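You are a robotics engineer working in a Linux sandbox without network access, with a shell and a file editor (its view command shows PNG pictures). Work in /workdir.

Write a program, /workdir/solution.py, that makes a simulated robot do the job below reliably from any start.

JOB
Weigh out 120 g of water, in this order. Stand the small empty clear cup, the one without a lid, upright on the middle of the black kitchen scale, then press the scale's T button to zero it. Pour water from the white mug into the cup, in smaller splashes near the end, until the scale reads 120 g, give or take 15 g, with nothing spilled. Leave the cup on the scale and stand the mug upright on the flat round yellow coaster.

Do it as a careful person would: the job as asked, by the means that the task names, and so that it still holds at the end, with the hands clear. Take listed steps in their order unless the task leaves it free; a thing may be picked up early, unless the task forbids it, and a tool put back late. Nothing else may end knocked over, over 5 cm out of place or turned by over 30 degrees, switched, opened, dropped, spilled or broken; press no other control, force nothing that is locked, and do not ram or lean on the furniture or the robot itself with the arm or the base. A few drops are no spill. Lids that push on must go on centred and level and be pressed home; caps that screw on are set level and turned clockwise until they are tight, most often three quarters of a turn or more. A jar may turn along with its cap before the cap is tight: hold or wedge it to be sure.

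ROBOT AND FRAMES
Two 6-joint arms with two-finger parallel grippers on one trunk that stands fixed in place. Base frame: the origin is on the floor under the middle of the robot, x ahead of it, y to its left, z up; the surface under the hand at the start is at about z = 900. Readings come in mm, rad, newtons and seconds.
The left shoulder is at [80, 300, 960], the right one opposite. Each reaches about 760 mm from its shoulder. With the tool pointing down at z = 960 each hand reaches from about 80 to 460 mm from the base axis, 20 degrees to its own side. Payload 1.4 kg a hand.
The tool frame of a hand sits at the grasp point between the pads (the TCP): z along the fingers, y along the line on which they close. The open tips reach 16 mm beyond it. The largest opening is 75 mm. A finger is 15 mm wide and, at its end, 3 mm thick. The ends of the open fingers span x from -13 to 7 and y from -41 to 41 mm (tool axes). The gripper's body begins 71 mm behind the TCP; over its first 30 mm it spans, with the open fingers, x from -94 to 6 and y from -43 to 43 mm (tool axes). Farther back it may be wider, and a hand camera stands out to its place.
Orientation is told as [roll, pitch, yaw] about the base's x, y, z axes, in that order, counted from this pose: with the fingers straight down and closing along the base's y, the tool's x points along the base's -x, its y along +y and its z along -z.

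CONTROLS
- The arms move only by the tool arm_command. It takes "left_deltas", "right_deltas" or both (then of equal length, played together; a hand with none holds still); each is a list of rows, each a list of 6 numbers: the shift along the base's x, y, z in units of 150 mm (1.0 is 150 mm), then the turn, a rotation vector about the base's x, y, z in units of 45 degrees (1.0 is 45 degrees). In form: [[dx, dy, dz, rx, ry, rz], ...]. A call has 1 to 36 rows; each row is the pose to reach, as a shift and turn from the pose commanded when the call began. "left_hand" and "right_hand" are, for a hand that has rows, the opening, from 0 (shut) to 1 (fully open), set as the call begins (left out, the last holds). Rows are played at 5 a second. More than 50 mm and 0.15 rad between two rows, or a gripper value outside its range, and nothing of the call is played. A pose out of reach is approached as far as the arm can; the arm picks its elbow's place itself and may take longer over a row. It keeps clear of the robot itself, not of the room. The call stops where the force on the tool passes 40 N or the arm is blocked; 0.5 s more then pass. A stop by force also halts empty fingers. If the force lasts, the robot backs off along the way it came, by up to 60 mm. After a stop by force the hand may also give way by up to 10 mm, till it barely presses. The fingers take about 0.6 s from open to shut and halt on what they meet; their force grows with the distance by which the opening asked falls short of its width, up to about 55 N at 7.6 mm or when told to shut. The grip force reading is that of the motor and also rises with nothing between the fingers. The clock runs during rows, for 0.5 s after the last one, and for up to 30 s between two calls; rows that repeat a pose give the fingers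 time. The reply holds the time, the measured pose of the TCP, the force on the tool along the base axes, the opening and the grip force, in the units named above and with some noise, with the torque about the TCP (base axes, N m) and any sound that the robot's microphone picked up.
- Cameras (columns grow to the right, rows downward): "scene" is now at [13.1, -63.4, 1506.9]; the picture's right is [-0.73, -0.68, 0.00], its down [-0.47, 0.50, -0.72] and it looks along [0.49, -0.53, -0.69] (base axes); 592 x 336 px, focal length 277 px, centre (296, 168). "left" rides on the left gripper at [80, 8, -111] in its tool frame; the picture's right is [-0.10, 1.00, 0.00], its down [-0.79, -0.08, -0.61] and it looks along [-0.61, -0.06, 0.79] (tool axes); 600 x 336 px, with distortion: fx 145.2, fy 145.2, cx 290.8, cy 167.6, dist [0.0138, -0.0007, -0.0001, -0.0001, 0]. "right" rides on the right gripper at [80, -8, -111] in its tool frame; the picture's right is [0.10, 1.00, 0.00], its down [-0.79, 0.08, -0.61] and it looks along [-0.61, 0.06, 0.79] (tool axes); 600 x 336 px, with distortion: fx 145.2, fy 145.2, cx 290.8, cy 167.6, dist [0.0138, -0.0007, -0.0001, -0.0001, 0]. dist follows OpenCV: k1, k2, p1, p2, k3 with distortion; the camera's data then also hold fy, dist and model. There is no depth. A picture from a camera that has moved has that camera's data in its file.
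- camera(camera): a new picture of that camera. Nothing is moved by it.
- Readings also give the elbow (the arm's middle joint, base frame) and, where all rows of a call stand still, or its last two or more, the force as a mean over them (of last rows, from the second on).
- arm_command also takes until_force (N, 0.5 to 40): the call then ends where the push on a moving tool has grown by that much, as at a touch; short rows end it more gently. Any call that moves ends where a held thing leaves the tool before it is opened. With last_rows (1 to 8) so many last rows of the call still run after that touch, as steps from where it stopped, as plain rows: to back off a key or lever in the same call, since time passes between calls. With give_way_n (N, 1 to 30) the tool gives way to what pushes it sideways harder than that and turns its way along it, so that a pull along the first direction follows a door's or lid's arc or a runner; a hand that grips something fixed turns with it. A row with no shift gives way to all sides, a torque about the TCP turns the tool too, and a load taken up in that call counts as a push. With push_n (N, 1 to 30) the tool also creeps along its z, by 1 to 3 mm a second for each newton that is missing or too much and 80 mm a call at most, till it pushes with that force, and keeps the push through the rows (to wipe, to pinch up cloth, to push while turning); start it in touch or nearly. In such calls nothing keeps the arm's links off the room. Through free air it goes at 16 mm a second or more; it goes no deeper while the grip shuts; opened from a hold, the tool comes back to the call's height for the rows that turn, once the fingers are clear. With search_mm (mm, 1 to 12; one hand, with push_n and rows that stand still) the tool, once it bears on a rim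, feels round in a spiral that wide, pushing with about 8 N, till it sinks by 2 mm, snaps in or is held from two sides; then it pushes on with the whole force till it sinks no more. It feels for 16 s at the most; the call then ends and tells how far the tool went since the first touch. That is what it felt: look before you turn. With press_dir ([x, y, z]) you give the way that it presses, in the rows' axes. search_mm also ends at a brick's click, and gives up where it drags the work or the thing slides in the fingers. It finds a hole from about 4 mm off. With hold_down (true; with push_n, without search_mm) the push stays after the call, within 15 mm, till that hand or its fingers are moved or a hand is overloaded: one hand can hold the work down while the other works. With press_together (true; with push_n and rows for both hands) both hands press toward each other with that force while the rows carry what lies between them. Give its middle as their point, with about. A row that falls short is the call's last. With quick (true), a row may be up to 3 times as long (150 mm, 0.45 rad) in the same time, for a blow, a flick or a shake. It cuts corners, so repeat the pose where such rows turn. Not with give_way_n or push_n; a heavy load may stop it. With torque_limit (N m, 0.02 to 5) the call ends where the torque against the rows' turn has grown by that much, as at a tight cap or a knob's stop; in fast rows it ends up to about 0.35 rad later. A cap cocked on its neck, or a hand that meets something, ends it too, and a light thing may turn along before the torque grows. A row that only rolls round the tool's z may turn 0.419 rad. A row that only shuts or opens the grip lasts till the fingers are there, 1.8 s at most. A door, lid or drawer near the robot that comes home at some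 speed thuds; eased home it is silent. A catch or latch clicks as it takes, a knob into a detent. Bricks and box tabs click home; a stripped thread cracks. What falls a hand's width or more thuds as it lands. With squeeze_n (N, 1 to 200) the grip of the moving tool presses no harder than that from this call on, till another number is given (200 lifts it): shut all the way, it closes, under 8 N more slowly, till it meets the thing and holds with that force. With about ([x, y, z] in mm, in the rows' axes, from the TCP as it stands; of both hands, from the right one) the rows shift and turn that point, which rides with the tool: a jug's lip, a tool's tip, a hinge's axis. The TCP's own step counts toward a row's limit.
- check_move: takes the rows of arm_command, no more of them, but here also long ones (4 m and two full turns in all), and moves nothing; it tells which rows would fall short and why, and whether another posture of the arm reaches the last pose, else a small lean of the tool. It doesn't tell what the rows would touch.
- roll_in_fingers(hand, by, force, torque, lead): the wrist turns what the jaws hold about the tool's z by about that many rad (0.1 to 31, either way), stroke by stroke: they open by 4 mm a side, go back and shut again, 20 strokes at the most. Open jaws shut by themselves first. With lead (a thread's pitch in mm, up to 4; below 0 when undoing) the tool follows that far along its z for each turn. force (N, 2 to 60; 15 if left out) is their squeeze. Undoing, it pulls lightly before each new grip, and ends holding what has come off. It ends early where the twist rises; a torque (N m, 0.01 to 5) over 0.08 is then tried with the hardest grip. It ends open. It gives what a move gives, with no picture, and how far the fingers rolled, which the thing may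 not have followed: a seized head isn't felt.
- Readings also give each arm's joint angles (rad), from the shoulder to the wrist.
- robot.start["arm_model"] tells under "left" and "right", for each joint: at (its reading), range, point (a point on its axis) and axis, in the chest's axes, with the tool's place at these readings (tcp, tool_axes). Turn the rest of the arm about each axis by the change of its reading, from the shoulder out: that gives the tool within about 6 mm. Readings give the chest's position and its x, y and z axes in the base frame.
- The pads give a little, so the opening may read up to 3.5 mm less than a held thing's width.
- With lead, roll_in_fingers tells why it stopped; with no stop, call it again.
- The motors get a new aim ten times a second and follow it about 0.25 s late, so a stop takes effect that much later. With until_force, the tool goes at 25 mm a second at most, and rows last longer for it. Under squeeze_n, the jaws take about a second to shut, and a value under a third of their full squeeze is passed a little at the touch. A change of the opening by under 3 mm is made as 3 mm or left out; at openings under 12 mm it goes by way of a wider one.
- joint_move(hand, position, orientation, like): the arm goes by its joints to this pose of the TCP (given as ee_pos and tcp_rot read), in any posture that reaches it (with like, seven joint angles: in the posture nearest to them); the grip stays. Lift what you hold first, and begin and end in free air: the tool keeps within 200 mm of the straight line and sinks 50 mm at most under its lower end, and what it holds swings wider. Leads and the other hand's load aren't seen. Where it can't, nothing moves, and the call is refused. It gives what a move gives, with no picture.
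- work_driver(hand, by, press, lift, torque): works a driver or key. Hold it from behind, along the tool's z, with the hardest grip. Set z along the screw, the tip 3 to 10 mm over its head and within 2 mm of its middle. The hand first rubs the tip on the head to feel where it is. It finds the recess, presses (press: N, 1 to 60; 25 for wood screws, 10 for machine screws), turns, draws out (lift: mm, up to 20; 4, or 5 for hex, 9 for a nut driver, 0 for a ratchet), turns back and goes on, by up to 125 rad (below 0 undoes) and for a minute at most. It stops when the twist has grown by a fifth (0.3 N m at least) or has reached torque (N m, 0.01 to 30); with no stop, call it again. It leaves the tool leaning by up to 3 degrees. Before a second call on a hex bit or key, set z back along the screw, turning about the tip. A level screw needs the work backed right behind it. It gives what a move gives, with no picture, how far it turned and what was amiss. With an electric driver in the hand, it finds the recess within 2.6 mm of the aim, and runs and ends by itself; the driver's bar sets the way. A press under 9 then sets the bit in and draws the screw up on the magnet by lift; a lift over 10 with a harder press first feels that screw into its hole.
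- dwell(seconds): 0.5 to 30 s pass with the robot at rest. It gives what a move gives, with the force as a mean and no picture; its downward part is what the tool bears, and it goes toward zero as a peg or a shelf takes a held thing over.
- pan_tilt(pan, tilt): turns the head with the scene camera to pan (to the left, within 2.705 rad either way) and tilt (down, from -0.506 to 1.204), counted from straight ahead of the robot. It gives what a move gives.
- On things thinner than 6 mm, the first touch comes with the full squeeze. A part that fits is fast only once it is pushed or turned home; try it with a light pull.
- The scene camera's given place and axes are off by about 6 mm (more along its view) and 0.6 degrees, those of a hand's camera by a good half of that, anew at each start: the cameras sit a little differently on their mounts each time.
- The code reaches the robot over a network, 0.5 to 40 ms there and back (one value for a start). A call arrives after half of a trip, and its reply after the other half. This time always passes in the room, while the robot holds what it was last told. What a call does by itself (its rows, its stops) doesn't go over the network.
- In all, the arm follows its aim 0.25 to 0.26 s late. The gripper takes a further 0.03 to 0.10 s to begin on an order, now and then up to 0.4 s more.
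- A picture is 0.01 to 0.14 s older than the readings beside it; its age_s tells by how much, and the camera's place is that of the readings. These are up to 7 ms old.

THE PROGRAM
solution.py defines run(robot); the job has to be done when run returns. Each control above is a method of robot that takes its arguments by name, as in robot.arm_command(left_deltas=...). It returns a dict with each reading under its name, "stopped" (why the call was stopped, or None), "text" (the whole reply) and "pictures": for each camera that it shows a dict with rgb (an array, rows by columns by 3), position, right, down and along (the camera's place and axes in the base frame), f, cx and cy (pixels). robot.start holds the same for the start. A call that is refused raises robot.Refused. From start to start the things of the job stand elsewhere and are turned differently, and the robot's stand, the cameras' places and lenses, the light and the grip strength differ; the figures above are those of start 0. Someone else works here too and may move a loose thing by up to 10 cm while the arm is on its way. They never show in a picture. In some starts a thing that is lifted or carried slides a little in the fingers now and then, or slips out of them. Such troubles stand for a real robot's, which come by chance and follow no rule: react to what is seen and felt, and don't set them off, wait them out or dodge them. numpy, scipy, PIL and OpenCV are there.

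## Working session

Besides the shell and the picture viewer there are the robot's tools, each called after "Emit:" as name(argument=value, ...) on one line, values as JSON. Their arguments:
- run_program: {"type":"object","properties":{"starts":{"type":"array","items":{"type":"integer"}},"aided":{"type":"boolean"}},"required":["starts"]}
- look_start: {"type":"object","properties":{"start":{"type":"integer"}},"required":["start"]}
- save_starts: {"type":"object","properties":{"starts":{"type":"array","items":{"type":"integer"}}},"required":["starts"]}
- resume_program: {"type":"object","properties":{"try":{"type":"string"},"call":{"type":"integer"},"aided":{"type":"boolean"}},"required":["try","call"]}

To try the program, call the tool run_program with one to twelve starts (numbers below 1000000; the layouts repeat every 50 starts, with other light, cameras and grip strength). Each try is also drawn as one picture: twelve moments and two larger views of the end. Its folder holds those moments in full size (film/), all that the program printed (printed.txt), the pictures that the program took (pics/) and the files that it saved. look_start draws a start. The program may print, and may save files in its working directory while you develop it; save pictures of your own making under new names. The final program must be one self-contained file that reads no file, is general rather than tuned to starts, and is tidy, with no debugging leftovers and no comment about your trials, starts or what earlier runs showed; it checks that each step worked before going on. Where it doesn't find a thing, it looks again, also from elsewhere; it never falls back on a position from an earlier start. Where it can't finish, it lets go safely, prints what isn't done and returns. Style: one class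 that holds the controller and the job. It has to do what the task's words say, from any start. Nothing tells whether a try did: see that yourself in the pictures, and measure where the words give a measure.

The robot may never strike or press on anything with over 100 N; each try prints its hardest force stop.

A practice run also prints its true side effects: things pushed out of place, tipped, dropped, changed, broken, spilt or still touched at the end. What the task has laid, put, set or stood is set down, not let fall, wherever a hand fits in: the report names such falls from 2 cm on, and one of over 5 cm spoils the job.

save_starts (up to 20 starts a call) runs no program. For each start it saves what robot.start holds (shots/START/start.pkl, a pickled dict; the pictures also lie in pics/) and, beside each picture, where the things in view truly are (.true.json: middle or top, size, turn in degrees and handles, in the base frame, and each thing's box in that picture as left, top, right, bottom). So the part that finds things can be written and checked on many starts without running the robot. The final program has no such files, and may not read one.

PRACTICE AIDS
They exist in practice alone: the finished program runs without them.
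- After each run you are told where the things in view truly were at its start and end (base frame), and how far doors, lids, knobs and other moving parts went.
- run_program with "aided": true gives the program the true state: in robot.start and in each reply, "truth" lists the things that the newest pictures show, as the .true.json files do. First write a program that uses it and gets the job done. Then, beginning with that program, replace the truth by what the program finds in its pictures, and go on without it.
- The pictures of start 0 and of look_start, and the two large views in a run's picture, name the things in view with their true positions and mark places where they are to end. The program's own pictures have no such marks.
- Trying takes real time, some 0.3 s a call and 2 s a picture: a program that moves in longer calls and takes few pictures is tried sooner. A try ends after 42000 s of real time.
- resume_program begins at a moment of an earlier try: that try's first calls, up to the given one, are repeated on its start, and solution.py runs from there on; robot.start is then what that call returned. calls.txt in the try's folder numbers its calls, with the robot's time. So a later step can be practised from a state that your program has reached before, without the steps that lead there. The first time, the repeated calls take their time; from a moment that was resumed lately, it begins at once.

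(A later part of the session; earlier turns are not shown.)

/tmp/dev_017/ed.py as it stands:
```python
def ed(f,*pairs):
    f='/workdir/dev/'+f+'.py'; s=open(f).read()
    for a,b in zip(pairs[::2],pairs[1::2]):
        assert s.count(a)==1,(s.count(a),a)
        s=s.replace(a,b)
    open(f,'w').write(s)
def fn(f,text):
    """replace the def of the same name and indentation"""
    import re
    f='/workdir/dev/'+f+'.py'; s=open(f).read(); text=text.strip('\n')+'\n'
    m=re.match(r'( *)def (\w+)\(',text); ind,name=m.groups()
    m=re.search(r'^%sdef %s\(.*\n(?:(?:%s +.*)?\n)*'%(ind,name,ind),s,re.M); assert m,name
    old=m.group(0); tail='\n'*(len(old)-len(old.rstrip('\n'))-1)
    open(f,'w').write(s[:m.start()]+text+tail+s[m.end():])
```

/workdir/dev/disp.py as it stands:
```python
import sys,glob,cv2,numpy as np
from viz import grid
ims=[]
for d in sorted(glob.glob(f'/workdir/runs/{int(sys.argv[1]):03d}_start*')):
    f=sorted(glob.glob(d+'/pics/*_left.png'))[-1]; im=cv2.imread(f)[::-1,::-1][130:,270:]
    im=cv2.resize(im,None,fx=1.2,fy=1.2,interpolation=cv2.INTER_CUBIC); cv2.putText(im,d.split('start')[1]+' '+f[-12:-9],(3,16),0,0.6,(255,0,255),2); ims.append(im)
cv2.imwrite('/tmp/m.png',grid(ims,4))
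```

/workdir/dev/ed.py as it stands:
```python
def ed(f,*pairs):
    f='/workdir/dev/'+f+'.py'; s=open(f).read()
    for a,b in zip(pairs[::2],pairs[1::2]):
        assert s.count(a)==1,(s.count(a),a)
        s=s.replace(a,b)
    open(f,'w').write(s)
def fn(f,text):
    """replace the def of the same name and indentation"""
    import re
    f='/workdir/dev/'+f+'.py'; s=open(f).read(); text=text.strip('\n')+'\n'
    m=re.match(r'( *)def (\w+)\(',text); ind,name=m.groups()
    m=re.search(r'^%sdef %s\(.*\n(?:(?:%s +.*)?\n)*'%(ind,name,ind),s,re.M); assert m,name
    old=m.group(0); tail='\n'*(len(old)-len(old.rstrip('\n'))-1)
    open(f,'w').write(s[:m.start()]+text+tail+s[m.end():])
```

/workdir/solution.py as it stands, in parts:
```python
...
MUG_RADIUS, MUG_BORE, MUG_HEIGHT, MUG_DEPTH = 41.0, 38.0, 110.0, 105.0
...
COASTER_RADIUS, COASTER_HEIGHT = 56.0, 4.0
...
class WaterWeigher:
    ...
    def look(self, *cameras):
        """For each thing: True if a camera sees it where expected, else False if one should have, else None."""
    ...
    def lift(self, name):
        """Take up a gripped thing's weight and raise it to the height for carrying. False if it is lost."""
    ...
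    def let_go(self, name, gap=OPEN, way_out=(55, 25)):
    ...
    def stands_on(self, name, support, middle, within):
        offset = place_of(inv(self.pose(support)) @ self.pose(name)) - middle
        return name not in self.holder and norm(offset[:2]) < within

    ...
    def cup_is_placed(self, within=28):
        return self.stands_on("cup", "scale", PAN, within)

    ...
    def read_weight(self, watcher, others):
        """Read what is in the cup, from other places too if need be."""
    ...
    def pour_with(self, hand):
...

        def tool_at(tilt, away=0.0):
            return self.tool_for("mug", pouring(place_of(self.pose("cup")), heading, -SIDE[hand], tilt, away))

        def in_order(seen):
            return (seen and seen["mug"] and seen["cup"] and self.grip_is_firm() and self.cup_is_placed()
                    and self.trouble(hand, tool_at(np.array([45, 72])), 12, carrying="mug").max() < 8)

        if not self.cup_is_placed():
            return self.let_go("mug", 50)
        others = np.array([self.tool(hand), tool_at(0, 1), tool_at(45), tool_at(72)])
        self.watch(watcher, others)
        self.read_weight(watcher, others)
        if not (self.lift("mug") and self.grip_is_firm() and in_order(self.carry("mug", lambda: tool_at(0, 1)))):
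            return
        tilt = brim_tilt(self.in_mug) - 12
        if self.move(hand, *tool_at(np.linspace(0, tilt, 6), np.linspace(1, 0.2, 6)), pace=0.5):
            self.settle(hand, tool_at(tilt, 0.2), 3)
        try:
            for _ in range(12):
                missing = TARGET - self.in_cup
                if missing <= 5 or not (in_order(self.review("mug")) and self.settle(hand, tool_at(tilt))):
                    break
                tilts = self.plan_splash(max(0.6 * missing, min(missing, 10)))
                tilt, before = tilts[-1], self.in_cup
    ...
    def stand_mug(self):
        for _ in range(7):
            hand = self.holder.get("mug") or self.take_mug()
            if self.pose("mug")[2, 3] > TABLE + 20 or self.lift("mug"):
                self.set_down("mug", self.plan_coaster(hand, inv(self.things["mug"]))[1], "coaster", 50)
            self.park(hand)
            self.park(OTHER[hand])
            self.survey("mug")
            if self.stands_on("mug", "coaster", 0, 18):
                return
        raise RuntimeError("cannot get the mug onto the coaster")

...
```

```bash
cd /workdir; ./py - <<'E'
from ed import *
ed('p3','''        if not self.cup_is_placed():
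            return self.let_go("mug", 50)
''','',
'''        self.read_weight(watcher, others)
        if not (self.lift("mug")''','''        self.read_weight(watcher, others)
        if self.look("scene")["cup"] is False or not self.cup_is_placed():
            self.let_go("mug", 50)
            return
        if not (self.lift("mug")''',
'''        for _ in range(7):
            hand = self.holder.get("mug")''','''        for attempt in range(7):
            hand = self.holder.get("mug")''',
'''self.stands_on("mug", "coaster", 0, 18)''','''self.stands_on("mug", "coaster", 0, COASTER_RADIUS - MUG_RADIUS + 2 * (attempt - 1))''')
E
./build final; cp dev/p?.py bak/; cp solution.py bak/solution_run026.py
```

```text
1499 solution.py
```

Emit:
run_program(starts=[212,213,214,215,216,217,218,219,220,221,222,223])

```text
start 212: the program ran to its end; ended at 268 s after 227 calls; force stops 0; side effects: none; picture: runs/026_start212/film.png
truly, at the start (base frame, mm): rinsing cup middle [478.0, 409.0, 943.0], turned 91.0 degrees; kitchen scale pan top [548.0, 90.0, 918.0], turned -90.0 degrees; kitchen scale tare button middle [444.0, 35.0, 919.0], slid to -0.0 (shut 0.0, open 2.0); plastic mug middle [438.0, -84.0, 955.0], turned 90.0 degrees; round coaster middle [617.0, -150.0, 902.0], turned -19.0 degrees; gear bearing middle [660.0, -300.0, 907.0], turned -90.0 degrees; penguin figurine middle [669.0, 589.0, 927.0], turned -70.0 degrees; fox figurine middle [667.0, 529.0, 925.0], turned -100.0 degrees; sorting tray middle [687.0, -430.0, 917.0], turned -90.0 degrees; gnome figurine middle [672.0, 645.0, 937.0], turned -105.0 degrees; chick figurine middle [672.0, 480.0, 920.0], turned -60.0 degrees; owl figurine middle [668.0, 699.0, 930.0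], turned -80.0 degrees
truly, at the end (base frame, mm): rinsing cup middle [549.0, 87.0, 961.0], turned 52.0 degrees; kitchen scale pan top [548.0, 90.0, 918.0], turned -90.0 degrees; kitchen scale tare button middle [444.0, 35.0, 919.0], slid to -0.0 (shut 0.0, open 2.0); plastic mug middle [603.0, -155.0, 959.0], turned -166.0 degrees; round coaster middle [617.0, -150.0, 902.0], turned -19.0 degrees
truly, parts that move: kitchen scale tare button slides from 0 (shut) to 2 (open) mm: -0 at the start, -0 to 2 on the way, -0 at the end; dryer heat dial turns from -45 (shut) to 45 (open) degrees: -45 at the start, -45 to -45 on the way, -45 at the end; green sun gear turns from 0 (shut) to 360 (open) degrees: 0 at the start, 0 to 0 on the way, 0 at the end; dryer start button slides from 0 (shut) to 2 (open) mm: -0 at the start, -0 to -0 on the way, -0 at the end; dryer power switch slides from 0 (shut) to 9 (open) mm: 0 at the start, 0 to 0 on the way, 0 at the end; dryer lid turns from 0 (shut) to 100 (open) degrees: -0 at the start, -0 to -0 on the way, -0 at the end; green gear turns from 0 (shut) to 360 (open) degrees: -0 at the start, -0 to -0 on the way, -0 at the end; green gear turns from 0 (shut) to 360 (open) degrees: -0 at the start, -0 to -0 on the way, -0 at the end
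Done: the scale shows 117 g.

start 213: the program ran to its end; ended at 219 s after 186 calls; force stops 0; side effects: none; picture: runs/026_start213/film.png
truly, at the start (base frame, mm): rinsing cup middle [524.0, 333.0, 943.0], turned 131.0 degrees; kitchen scale pan top [548.0, 90.0, 918.0], turned -90.0 degrees; kitchen scale tare button middle [444.0, 35.0, 919.0], slid to -0.0 (shut 0.0, open 2.0); plastic mug middle [496.0, -194.0, 955.0], turned 177.0 degrees; round coaster middle [652.0, -180.0, 902.0], turned 127.0 degrees; kitchen scale middle [530.0, 90.0, 909.0], turned -90.0 degrees; gear bearing middle [660.0, -300.0, 907.0], turned -90.0 degrees; sorting tray middle [687.0, -430.0, 917.0], turned -90.0 degrees; sponge middle [700.0, 390.0, 916.0]; chick figurine middle [672.0, 480.0, 920.0], turned -60.0 degrees; sanding block middle [720.0, 280.0, 915.0], turned -2.0 degrees; fox figurine middle [667.0, 529.0, 925.0], turned -100.0 degrees; plastic scraper middle [725.0, 212.0, 906.0], turned -90.0 degrees
truly, at the end (base frame, mm): rinsing cup middle [551.0, 85.0, 961.0], turned 103.0 degrees; kitchen scale pan top [548.0, 90.0, 918.0], turned -90.0 degrees; kitchen scale tare button middle [444.0, 35.0, 919.0], slid to -0.0 (shut 0.0, open 2.0); plastic mug middle [638.0, -185.0, 959.0], turned -170.0 degrees; round coaster middle [653.0, -180.0, 902.0], turned 127.0 degrees
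truly, parts that move: kitchen scale tare button slides from 0 (shut) to 2 (open) mm: -0 at the start, -0 to 2 on the way, -0 at the end; dryer heat dial turns from -45 (shut) to 45 (open) degrees: -45 at the start, -45 to -45 on the way, -45 at the end; green gear turns from 0 (shut) to 360 (open) degrees: -0 at the start, -0 to -0 on the way, -0 at the end; green gear turns from 0 (shut) to 360 (open) degrees: -0 at the start, -0 to -0 on the way, -0 at the end; green gear turns from 0 (shut) to 360 (open) degrees: -0 at the start, -0 to -0 on the way, -0 at the end; green sun gear turns from 0 (shut) to 360 (open) degrees: 0 at the start, 0 to 0 on the way, 0 at the end; green gear turns from 0 (shut) to 360 (open) degrees: -0 at the start, -0 to -0 on the way, -0 at the end; dryer start button slides from 0 (shut) to 2 (open) mm: -0 at the start, -0 to -0 on the way, -0 at the end
Done: the scale shows 119 g.

start 214: the program ran to its end; ended at 218 s after 188 calls; force stops 0; side effects: none; picture: runs/026_start214/film.png
truly, at the start (base frame, mm): rinsing cup middle [483.0, 402.0, 943.0], turned -144.0 degrees; kitchen scale pan top [548.0, 90.0, 918.0], turned -90.0 degrees; kitchen scale tare button middle [444.0, 35.0, 919.0], slid to -0.0 (shut 0.0, open 2.0); plastic mug middle [478.0, -77.0, 955.0], turned -155.0 degrees; round coaster middle [645.0, -87.0, 902.0], turned -10.0 degrees; gear bearing middle [660.0, -300.0, 907.0], turned -90.0 degrees; sorting tray middle [687.0, -430.0, 917.0], turned -90.0 degrees; penguin figurine middle [669.0, 589.0, 927.0], turned -70.0 degrees; fox figurine middle [667.0, 529.0, 925.0], turned -100.0 degrees; gnome figurine middle [672.0, 645.0, 937.0], turned -105.0 degrees; chick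 figurine middle [672.0, 480.0, 920.0], turned -60.0 degrees; owl figurine middle [668.0, 699.0, 930.0], turned -80.0 degrees
truly, at the end (base frame, mm): rinsing cup middle [549.0, 90.0, 961.0], turned -180.0 degrees; kitchen scale pan top [548.0, 90.0, 918.0], turned -90.0 degrees; kitchen scale tare button middle [444.0, 35.0, 919.0], slid to -0.0 (shut 0.0, open 2.0); plastic mug middle [635.0, -94.0, 959.0], turned -159.0 degrees; round coaster middle [646.0, -87.0, 902.0], turned -10.0 degrees
truly, parts that move: kitchen scale tare button slides from 0 (shut) to 2 (open) mm: -0 at the start, -0 to 2 on the way, -0 at the end; dryer heat dial turns from -45 (shut) to 45 (open) degrees: -45 at the start, -45 to -45 on the way, -45 at the end; dryer start button slides from 0 (shut) to 2 (open) mm: -0 at the start, -0 to -0 on the way, -0 at the end; green sun gear turns from 0 (shut) to 360 (open) degrees: 0 at the start, 0 to 0 on the way, 0 at the end; green gear turns from 0 (shut) to 360 (open) degrees: -0 at the start, -0 to -0 on the way, -0 at the end; dryer power switch slides from 0 (shut) to 9 (open) mm: 0 at the start, 0 to 0 on the way, 0 at the end; green gear turns from 0 (shut) to 360 (open) degrees: -0 at the start, -0 to -0 on the way, -0 at the end; green gear turns from 0 (shut) to 360 (open) degrees: -0 at the start, -0 to -0 on the way, -0 at the end
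Done: the scale shows 115 g.

start 215: the program ran to its end; ended at 230 s after 183 calls; force stops 0; side effects: none; picture: runs/026_start215/film.png
truly, at the start (base frame, mm): rinsing cup middle [521.0, 360.0, 943.0], turned -74.0 degrees; kitchen scale pan top [548.0, 40.0, 918.0], turned -90.0 degrees; kitchen scale tare button middle [444.0, -15.0, 919.0], slid to -0.0 (shut 0.0, open 2.0); plastic mug middle [462.0, -171.0, 955.0], turned 140.0 degrees; round coaster middle [643.0, -166.0, 902.0], turned 167.0 degrees; gear bearing middle [660.0, -350.0, 907.0], turned -90.0 degrees; penguin figurine middle [669.0, 539.0, 927.0], turned -70.0 degrees; gnome figurine middle [672.0, 595.0, 937.0], turned -105.0 degrees; fox figurine middle [667.0, 479.0, 925.0], turned -100.0 degrees; owl figurine middle [668.0, 649.0, 930.0], turned -80.0 degrees; chick figurine middle [672.0, 430.0, 920.0], turned -60.0 degrees; kitchen scale middle [530.0, 40.0, 909.0], turned -90.0 degrees; sorting tray middle [687.0, -480.0, 917.0], turned -90.0 degrees; dryer heat dial middle [751.0, -280.0, 944.0], turned to -45.0 degrees (shut -45.0, open 45.0)
truly, at the end (base frame, mm): rinsing cup middle [548.0, 38.0, 961.0], turned -110.0 degrees; kitchen scale pan top [548.0, 40.0, 918.0], turned -90.0 degrees; kitchen scale tare button middle [444.0, -15.0, 919.0], slid to -0.0 (shut 0.0, open 2.0); plastic mug middle [627.0, -170.0, 959.0], turned -167.0 degrees; round coaster middle [643.0, -166.0, 902.0], turned 166.0 degrees
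truly, parts that move: kitchen scale tare button slides from 0 (shut) to 2 (open) mm: -0 at the start, -0 to 2 on the way, -0 at the end; dryer heat dial turns from -45 (shut) to 45 (open) degrees: -45 at the start, -45 to -45 on the way, -45 at the end; green gear turns from 0 (shut) to 360 (open) degrees: -0 at the start, -0 to -0 on the way, -0 at the end; green gear turns from 0 (shut) to 360 (open) degrees: -0 at the start, -0 to -0 on the way, -0 at the end; green gear turns from 0 (shut) to 360 (open) degrees: -0 at the start, -0 to -0 on the way, -0 at the end; green gear turns from 0 (shut) to 360 (open) degrees: -0 at the start, -0 to -0 on the way, -0 at the end; green sun gear turns from 0 (shut) to 360 (open) degrees: 0 at the start, 0 to 0 on the way, 0 at the end; green gear turns from 0 (shut) to 360 (open) degrees: -0 at the start, -0 to -0 on the way, -0 at the end
Done: the scale shows 118 g.

start 216: the program ran to its end; ended at 218 s after 186 calls; force stops 0; side effects: none; picture: runs/026_start216/film.png
truly, at the start (base frame, mm): rinsing cup middle [476.0, 295.0, 943.0], turned -107.0 degrees; kitchen scale pan top [548.0, -10.0, 918.0], turned -90.0 degrees; kitchen scale tare button middle [444.0, -65.0, 919.0], slid to -0.0 (shut 0.0, open 2.0); plastic mug middle [454.0, -217.0, 955.0], turned 176.0 degrees; round coaster middle [649.0, -262.0, 902.0], turned 82.0 degrees; kitchen scale middle [530.0, -10.0, 909.0], turned -90.0 degrees; gear bearing middle [660.0, -400.0, 907.0], turned -90.0 degrees; chick figurine middle [672.0, 380.0, 920.0], turned -60.0 degrees; fox figurine middle [667.0, 429.0, 925.0], turned -100.0 degrees; sponge middle [700.0, 290.0, 916.0]; penguin figurine middle [669.0, 489.0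, 927.0], turned -70.0 degrees; sanding block middle [720.0, 180.0, 915.0], turned -2.0 degrees; gnome figurine middle [672.0, 545.0, 937.0], turned -105.0 degrees; sorting tray middle [687.0, -530.0, 917.0], turned -90.0 degrees; dryer heat dial middle [751.0, -330.0, 944.0], turned to -45.0 degrees (shut -45.0, open 45.0)
truly, at the end (base frame, mm): rinsing cup middle [549.0, -9.0, 961.0], turned -138.0 degrees; kitchen scale pan top [548.0, -10.0, 918.0], turned -90.0 degrees; kitchen scale tare button middle [444.0, -65.0, 919.0], slid to -0.0 (shut 0.0, open 2.0); plastic mug middle [638.0, -263.0, 959.0], turned -179.0 degrees; round coaster middle [650.0, -262.0, 902.0], turned 82.0 degrees
truly, parts that move: kitchen scale tare button slides from 0 (shut) to 2 (open) mm: -0 at the start, -0 to 2 on the way, -0 at the end; dryer heat dial turns from -45 (shut) to 45 (open) degrees: -45 at the start, -45 to -45 on the way, -45 at the end; green gear turns from 0 (shut) to 360 (open) degrees: -0 at the start, -0 to -0 on the way, -0 at the end; green gear turns from 0 (shut) to 360 (open) degrees: -0 at the start, -0 to -0 on the way, -0 at the end; green gear turns from 0 (shut) to 360 (open) degrees: -0 at the start, -0 to -0 on the way, -0 at the end; green gear turns from 0 (shut) to 360 (open) degrees: -0 at the start, -0 to -0 on the way, -0 at the end; green sun gear turns from 0 (shut) to 360 (open) degrees: 0 at the start, 0 to 0 on the way, 0 at the end; green gear turns from 0 (shut) to 360 (open) degrees: -0 at the start, -0 to -0 on the way, -0 at the end
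Done: the scale shows 116 g.

start 217: the program ran to its end; ended at 263 s after 220 calls; force stops 0; side effects: none; picture: runs/026_start217/film.png
truly, at the start (base frame, mm): rinsing cup middle [508.0, 234.0, 943.0], turned -55.0 degrees; kitchen scale pan top [598.0, -60.0, 918.0], turned -90.0 degrees; kitchen scale tare button middle [494.0, -115.0, 919.0], slid to -0.0 (shut 0.0, open 2.0); plastic mug middle [513.0, -229.0, 955.0], turned -77.0 degrees; round coaster middle [699.0, -320.0, 902.0], turned 58.0 degrees; kitchen scale middle [580.0, -60.0, 909.0], turned -90.0 degrees; chick figurine middle [722.0, 330.0, 920.0], turned -60.0 degrees; fox figurine middle [717.0, 379.0, 925.0], turned -100.0 degrees; gear bearing middle [710.0, -450.0, 907.0], turned -90.0 degrees; penguin figurine middle [719.0, 439.0, 927.0], turned -70.0 degrees; sponge middle [750.0, 240.0, 916.0]
truly, at the end (base frame, mm): rinsing cup middle [600.0, -65.0, 961.0], turned -85.0 degrees; kitchen scale pan top [598.0, -60.0, 918.0], turned -90.0 degrees; kitchen scale tare button middle [494.0, -115.0, 919.0], slid to -0.0 (shut 0.0, open 2.0); plastic mug middle [687.0, -323.0, 959.0], turned 178.0 degrees; round coaster middle [700.0, -320.0, 902.0], turned 58.0 degrees
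truly, parts that move: kitchen scale tare button slides from 0 (shut) to 2 (open) mm: -0 at the start, -0 to 2 on the way, -0 at the end; dryer heat dial turns from -45 (shut) to 45 (open) degrees: -45 at the start, -45 to -45 on the way, -45 at the end; green gear turns from 0 (shut) to 360 (open) degrees: -0 at the start, -0 to -0 on the way, -0 at the end; green gear turns from 0 (shut) to 360 (open) degrees: -0 at the start, -0 to -0 on the way, -0 at the end; green sun gear turns from 0 (shut) to 360 (open) degrees: 0 at the start, 0 to 0 on the way, 0 at the end; green gear turns from 0 (shut) to 360 (open) degrees: -0 at the start, -0 to -0 on the way, -0 at the end; green gear turns from 0 (shut) to 360 (open) degrees: -0 at the start, -0 to -0 on the way, -0 at the end; dryer start button slides from 0 (shut) to 2 (open) mm: -0 at the start, -0 to -0 on the way, -0 at the end
Done: the scale shows 115 g.

start 218: the program ran to its end; ended at 347 s after 284 calls; force stops 0; side effects: none; picture: runs/026_start218/film.png
truly, at the start (base frame, mm): rinsing cup middle [531.0, 268.0, 943.0], turned 178.0 degrees; kitchen scale pan top [548.0, 90.0, 918.0], turned -90.0 degrees; kitchen scale tare button middle [444.0, 35.0, 919.0], slid to -0.0 (shut 0.0, open 2.0); plastic mug middle [480.0, -187.0, 955.0], turned 9.0 degrees; round coaster middle [636.0, -109.0, 902.0], turned -2.0 degrees; kitchen scale middle [530.0, 90.0, 909.0], turned -90.0 degrees; gear bearing middle [660.0, -300.0, 907.0], turned -90.0 degrees; sorting tray middle [687.0, -430.0, 917.0], turned -90.0 degrees; sponge middle [700.0, 390.0, 916.0]; chick figurine middle [672.0, 480.0, 920.0], turned -60.0 degrees; sanding block middle [720.0, 280.0, 915.0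], turned -2.0 degrees; fox figurine middle [667.0, 529.0, 925.0], turned -100.0 degrees; plastic scraper middle [725.0, 212.0, 906.0], turned -90.0 degrees
truly, at the end (base frame, mm): rinsing cup middle [554.0, 84.0, 961.0], turned 161.0 degrees; kitchen scale pan top [548.0, 90.0, 918.0], turned -90.0 degrees; kitchen scale tare button middle [444.0, 35.0, 919.0], slid to -0.0 (shut 0.0, open 2.0); plastic mug middle [621.0, -117.0, 959.0], turned -162.0 degrees; round coaster middle [636.0, -109.0, 902.0], turned -2.0 degrees
truly, parts that move: kitchen scale tare button slides from 0 (shut) to 2 (open) mm: -0 at the start, -0 to 2 on the way, -0 at the end; dryer heat dial turns from -45 (shut) to 45 (open) degrees: -45 at the start, -45 to -45 on the way, -45 at the end; green gear turns from 0 (shut) to 360 (open) degrees: -0 at the start, -0 to -0 on the way, -0 at the end; green gear turns from 0 (shut) to 360 (open) degrees: -0 at the start, -0 to -0 on the way, -0 at the end; green gear turns from 0 (shut) to 360 (open) degrees: -0 at the start, -0 to -0 on the way, -0 at the end; green gear turns from 0 (shut) to 360 (open) degrees: -0 at the start, -0 to -0 on the way, -0 at the end; green sun gear turns from 0 (shut) to 360 (open) degrees: 0 at the start, 0 to 0 on the way, 0 at the end; green gear turns from 0 (shut) to 360 (open) degrees: -0 at the start, -0 to -0 on the way, -0 at the end
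Done: the scale shows 122 g.

start 219: the program ran to its end; ended at 281 s after 230 calls; force stops 0; side effects: none; picture: runs/026_start219/film.png
truly, at the start (base frame, mm): rinsing cup middle [534.0, 458.0, 943.0], turned 137.0 degrees; kitchen scale pan top [598.0, 140.0, 918.0], turned -90.0 degrees; kitchen scale tare button middle [494.0, 85.0, 919.0], slid to -0.0 (shut 0.0, open 2.0); plastic mug middle [529.0, -63.0, 955.0], turned 61.0 degrees; round coaster middle [716.0, -102.0, 902.0], turned -103.0 degrees; gear bearing middle [710.0, -250.0, 907.0], turned -90.0 degrees; sorting tray middle [737.0, -380.0, 917.0], turned -90.0 degrees; dryer power switch middle [809.0, -233.0, 928.0], slid to 0.0 (shut 0.0, open 9.0); dryer heat dial middle [801.0, -180.0, 944.0], turned to -45.0 degrees (shut -45.0, open 45.0); dryer start button middle [812.0, -242.0, 968.0], slid to -0.0 (shut 0.0, open 2.0)
truly, at the end (base frame, mm): rinsing cup middle [605.0, 138.0, 961.0], turned 105.0 degrees; kitchen scale pan top [598.0, 140.0, 918.0], turned -90.0 degrees; kitchen scale tare button middle [494.0, 85.0, 919.0], slid to -0.0 (shut 0.0, open 2.0); plastic mug middle [700.0, -109.0, 959.0], turned -163.0 degrees; round coaster middle [716.0, -102.0, 902.0], turned -103.0 degrees
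truly, parts that move: kitchen scale tare button slides from 0 (shut) to 2 (open) mm: -0 at the start, -0 to 2 on the way, -0 at the end; dryer power switch slides from 0 (shut) to 9 (open) mm: 0 at the start, 0 to 0 on the way, 0 at the end; dryer heat dial turns from -45 (shut) to 45 (open) degrees: -45 at the start, -45 to -45 on the way, -45 at the end; dryer start button slides from 0 (shut) to 2 (open) mm: -0 at the start, -0 to -0 on the way, -0 at the end; green sun gear turns from 0 (shut) to 360 (open) degrees: 0 at the start, 0 to 0 on the way, 0 at the end; dryer lid turns from 0 (shut) to 100 (open) degrees: -0 at the start, -0 to -0 on the way, -0 at the end; green gear turns from 0 (shut) to 360 (open) degrees: -0 at the start, -0 to -0 on the way, -0 at the end; green gear turns from 0 (shut) to 360 (open) degrees: -0 at the start, -0 to -0 on the way, -0 at the end
Done: the scale shows 116 g.

start 220: the program ran to its end; ended at 266 s after 230 calls; force stops 0; side effects: none; picture: runs/026_start220/film.png
truly, at the start (base frame, mm): rinsing cup middle [593.0, 339.0, 943.0], turned -14.0 degrees; kitchen scale pan top [548.0, 90.0, 918.0], turned -90.0 degrees; kitchen scale tare button middle [444.0, 35.0, 919.0], slid to -0.0 (shut 0.0, open 2.0); plastic mug middle [511.0, -214.0, 955.0], turned -32.0 degrees; round coaster middle [668.0, -149.0, 902.0], turned 72.0 degrees; kitchen scale middle [530.0, 90.0, 909.0], turned -90.0 degrees; gear bearing middle [660.0, -300.0, 907.0], turned -90.0 degrees; sorting tray middle [687.0, -430.0, 917.0], turned -90.0 degrees; sponge middle [700.0, 390.0, 916.0]; chick figurine middle [672.0, 480.0, 920.0], turned -60.0 degrees; sanding block middle [720.0, 280.0, 915.0],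 turned -2.0 degrees; fox figurine middle [667.0, 529.0, 925.0], turned -100.0 degrees; plastic scraper middle [725.0, 212.0, 906.0], turned -90.0 degrees
truly, at the end (base frame, mm): rinsing cup middle [552.0, 86.0, 961.0], turned -43.0 degrees; kitchen scale pan top [548.0, 90.0, 918.0], turned -90.0 degrees; kitchen scale tare button middle [444.0, 35.0, 919.0], slid to -0.0 (shut 0.0, open 2.0); plastic mug middle [654.0, -155.0, 959.0], turned -166.0 degrees; round coaster middle [668.0, -149.0, 902.0], turned 71.0 degrees
truly, parts that move: kitchen scale tare button slides from 0 (shut) to 2 (open) mm: -0 at the start, -0 to 2 on the way, -0 at the end; dryer heat dial turns from -45 (shut) to 45 (open) degrees: -45 at the start, -45 to -45 on the way, -45 at the end; green sun gear turns from 0 (shut) to 360 (open) degrees: 0 at the start, 0 to 0 on the way, 0 at the end; dryer start button slides from 0 (shut) to 2 (open) mm: -0 at the start, -0 to -0 on the way, -0 at the end; dryer power switch slides from 0 (shut) to 9 (open) mm: 0 at the start, 0 to 0 on the way, 0 at the end; green gear turns from 0 (shut) to 360 (open) degrees: -0 at the start, -0 to -0 on the way, -0 at the end; green gear turns from 0 (shut) to 360 (open) degrees: -0 at the start, -0 to -0 on the way, -0 at the end; green gear turns from 0 (shut) to 360 (open) degrees: -0 at the start, -0 to -0 on the way, -0 at the end
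Done: the scale shows 121 g.

start 221: the program ran to its end; ended at 236 s after 200 calls; force stops 0; side effects: none; picture: runs/026_start221/film.png
truly, at the start (base frame, mm): rinsing cup middle [628.0, 389.0, 943.0], turned -98.0 degrees; kitchen scale pan top [598.0, 90.0, 918.0], turned -90.0 degrees; kitchen scale tare button middle [494.0, 35.0, 919.0], slid to -0.0 (shut 0.0, open 2.0); plastic mug middle [482.0, -87.0, 955.0], turned -97.0 degrees; round coaster middle [720.0, -110.0, 902.0], turned 87.0 degrees; gear bearing middle [710.0, -300.0, 907.0], turned -90.0 degrees; sorting tray middle [737.0, -430.0, 917.0], turned -90.0 degrees; dryer heat dial middle [801.0, -230.0, 944.0], turned to -45.0 degrees (shut -45.0, open 45.0); kitchen scale middle [580.0, 90.0, 909.0], turned -90.0 degrees; penguin figurine middle [719.0, 589.0, 927.0], turned -70.0 degrees; fox figurine middle [717.0, 529.0, 925.0], turned -100.0 degrees
truly, at the end (base frame, mm): rinsing cup middle [599.0, 89.0, 961.0], turned -132.0 degrees; kitchen scale pan top [598.0, 90.0, 918.0], turned -90.0 degrees; kitchen scale tare button middle [494.0, 35.0, 919.0], slid to -0.0 (shut 0.0, open 2.0); plastic mug middle [708.0, -115.0, 959.0], turned -164.0 degrees; round coaster middle [720.0, -110.0, 902.0], turned 87.0 degrees
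truly, parts that move: kitchen scale tare button slides from 0 (shut) to 2 (open) mm: -0 at the start, -0 to 2 on the way, -0 at the end; dryer heat dial turns from -45 (shut) to 45 (open) degrees: -45 at the start, -45 to -45 on the way, -45 at the end; dryer start button slides from 0 (shut) to 2 (open) mm: -0 at the start, -0 to -0 on the way, -0 at the end; green gear turns from 0 (shut) to 360 (open) degrees: -0 at the start, -0 to -0 on the way, -0 at the end; dryer power switch slides from 0 (shut) to 9 (open) mm: 0 at the start, 0 to 0 on the way, 0 at the end; green gear turns from 0 (shut) to 360 (open) degrees: -0 at the start, -0 to -0 on the way, -0 at the end; green gear turns from 0 (shut) to 360 (open) degrees: -0 at the start, -0 to -0 on the way, -0 at the end; green sun gear turns from 0 (shut) to 360 (open) degrees: 0 at the start, 0 to 0 on the way, 0 at the end
Done: the scale shows 115 g.

start 222: the program ran to its end; ended at 205 s after 179 calls; force stops 0; side effects: none; picture: runs/026_start222/film.png
truly, at the start (base frame, mm): rinsing cup middle [475.0, 190.0, 943.0], turned 129.0 degrees; kitchen scale pan top [548.0, -10.0, 918.0], turned -90.0 degrees; kitchen scale tare button middle [444.0, -65.0, 919.0], slid to -0.0 (shut 0.0, open 2.0); plastic mug middle [511.0, -289.0, 955.0], turned -179.0 degrees; round coaster middle [663.0, -226.0, 902.0], turned 4.0 degrees; gear bearing middle [660.0, -400.0, 907.0], turned -90.0 degrees; green sun gear middle [660.0, -400.0, 912.0], turned to 0.0 degrees (shut 0.0, open 360.0); kitchen scale middle [530.0, -10.0, 909.0], turned -90.0 degrees; chick figurine middle [672.0, 380.0, 920.0], turned -60.0 degrees; fox figurine middle [667.0, 429.0, 925.0], turned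 -100.0 degrees; sponge middle [700.0, 290.0, 916.0]; penguin figurine middle [669.0, 489.0, 927.0], turned -70.0 degrees; sanding block middle [720.0, 180.0, 915.0], turned -2.0 degrees; gnome figurine middle [672.0, 545.0, 937.0], turned -105.0 degrees; sorting tray middle [687.0, -530.0, 917.0], turned -90.0 degrees; dryer heat dial middle [751.0, -330.0, 944.0], turned to -45.0 degrees (shut -45.0, open 45.0)
truly, at the end (base frame, mm): rinsing cup middle [549.0, -12.0, 961.0], turned 111.0 degrees; kitchen scale pan top [548.0, -10.0, 918.0], turned -90.0 degrees; kitchen scale tare button middle [444.0, -65.0, 919.0], slid to -0.0 (shut 0.0, open 2.0); plastic mug middle [649.0, -230.0, 959.0], turned -173.0 degrees; round coaster middle [663.0, -226.0, 902.0], turned 3.0 degrees
truly, parts that move: kitchen scale tare button slides from 0 (shut) to 2 (open) mm: -0 at the start, -0 to 2 on the way, -0 at the end; green sun gear turns from 0 (shut) to 360 (open) degrees: 0 at the start, 0 to 0 on the way, 0 at the end; dryer heat dial turns from -45 (shut) to 45 (open) degrees: -45 at the start, -45 to -45 on the way, -45 at the end; green gear turns from 0 (shut) to 360 (open) degrees: -0 at the start, -0 to -0 on the way, -0 at the end; dryer start button slides from 0 (shut) to 2 (open) mm: -0 at the start, -0 to -0 on the way, -0 at the end; dryer lid turns from 0 (shut) to 100 (open) degrees: -0 at the start, -0 to -0 on the way, -0 at the end; dryer power switch slides from 0 (shut) to 9 (open) mm: 0 at the start, 0 to 0 on the way, 0 at the end; green gear turns from 0 (shut) to 360 (open) degrees: -0 at the start, -0 to -0 on the way, -0 at the end
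Done: the scale shows 118 g.

start 223: the program ran to its end; ended at 264 s after 216 calls; force stops 0; side effects: none; picture: runs/026_start223/film.png
truly, at the start (base frame, mm): rinsing cup middle [583.0, 193.0, 943.0], turned -51.0 degrees; kitchen scale pan top [548.0, -10.0, 918.0], turned -90.0 degrees; kitchen scale tare button middle [444.0, -65.0, 919.0], slid to -0.0 (shut 0.0, open 2.0); plastic mug middle [456.0, -206.0, 955.0], turned 49.0 degrees; round coaster middle [639.0, -257.0, 902.0], turned -74.0 degrees; kitchen scale middle [530.0, -10.0, 909.0], turned -90.0 degrees; gear bearing middle [660.0, -400.0, 907.0], turned -90.0 degrees; chick figurine middle [672.0, 380.0, 920.0], turned -60.0 degrees; fox figurine middle [667.0, 429.0, 925.0], turned -100.0 degrees; sponge middle [700.0, 290.0, 916.0]; penguin figurine middle [669.0, 489.0, 927.0], turned -70.0 degrees; sanding block middle [720.0, 180.0, 915.0], turned -2.0 degrees; gnome figurine middle [672.0, 545.0, 937.0], turned -105.0 degrees; sorting tray middle [687.0, -530.0, 917.0], turned -90.0 degrees
truly, at the end (base frame, mm): rinsing cup middle [549.0, -11.0, 961.0], turned -82.0 degrees; kitchen scale pan top [548.0, -10.0, 918.0], turned -90.0 degrees; kitchen scale tare button middle [444.0, -65.0, 919.0], slid to -0.0 (shut 0.0, open 2.0); plastic mug middle [625.0, -261.0, 959.0], turned -173.0 degrees; round coaster middle [639.0, -257.0, 902.0], turned -74.0 degrees
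truly, parts that move: kitchen scale tare button slides from 0 (shut) to 2 (open) mm: -0 at the start, -0 to 2 on the way, -0 at the end; dryer heat dial turns from -45 (shut) to 45 (open) degrees: -45 at the start, -45 to -45 on the way, -45 at the end; dryer power switch slides from 0 (shut) to 9 (open) mm: 0 at the start, 0 to 0 on the way, 0 at the end; green gear turns from 0 (shut) to 360 (open) degrees: -0 at the start, -0 to -0 on the way, -0 at the end; dryer start button slides from 0 (shut) to 2 (open) mm: -0 at the start, -0 to -0 on the way, -0 at the end; dryer lid turns from 0 (shut) to 100 (open) degrees: -0 at the start, -0 to -0 on the way, -0 at the end; green sun gear turns from 0 (shut) to 360 (open) degrees: 0 at the start, 0 to 0 on the way, 0 at the end; green gear turns from 0 (shut) to 360 (open) degrees: -0 at the start, -0 to -0 on the way, -0 at the end
Done: the scale shows 117 g.
```

```bash
cd /workdir; sed -i 's/fx=1.2,fy=1.2/fx=0.9,fy=0.9/' dev/disp.py; ./py dev/disp.py 26
```

```text
(no output)
```

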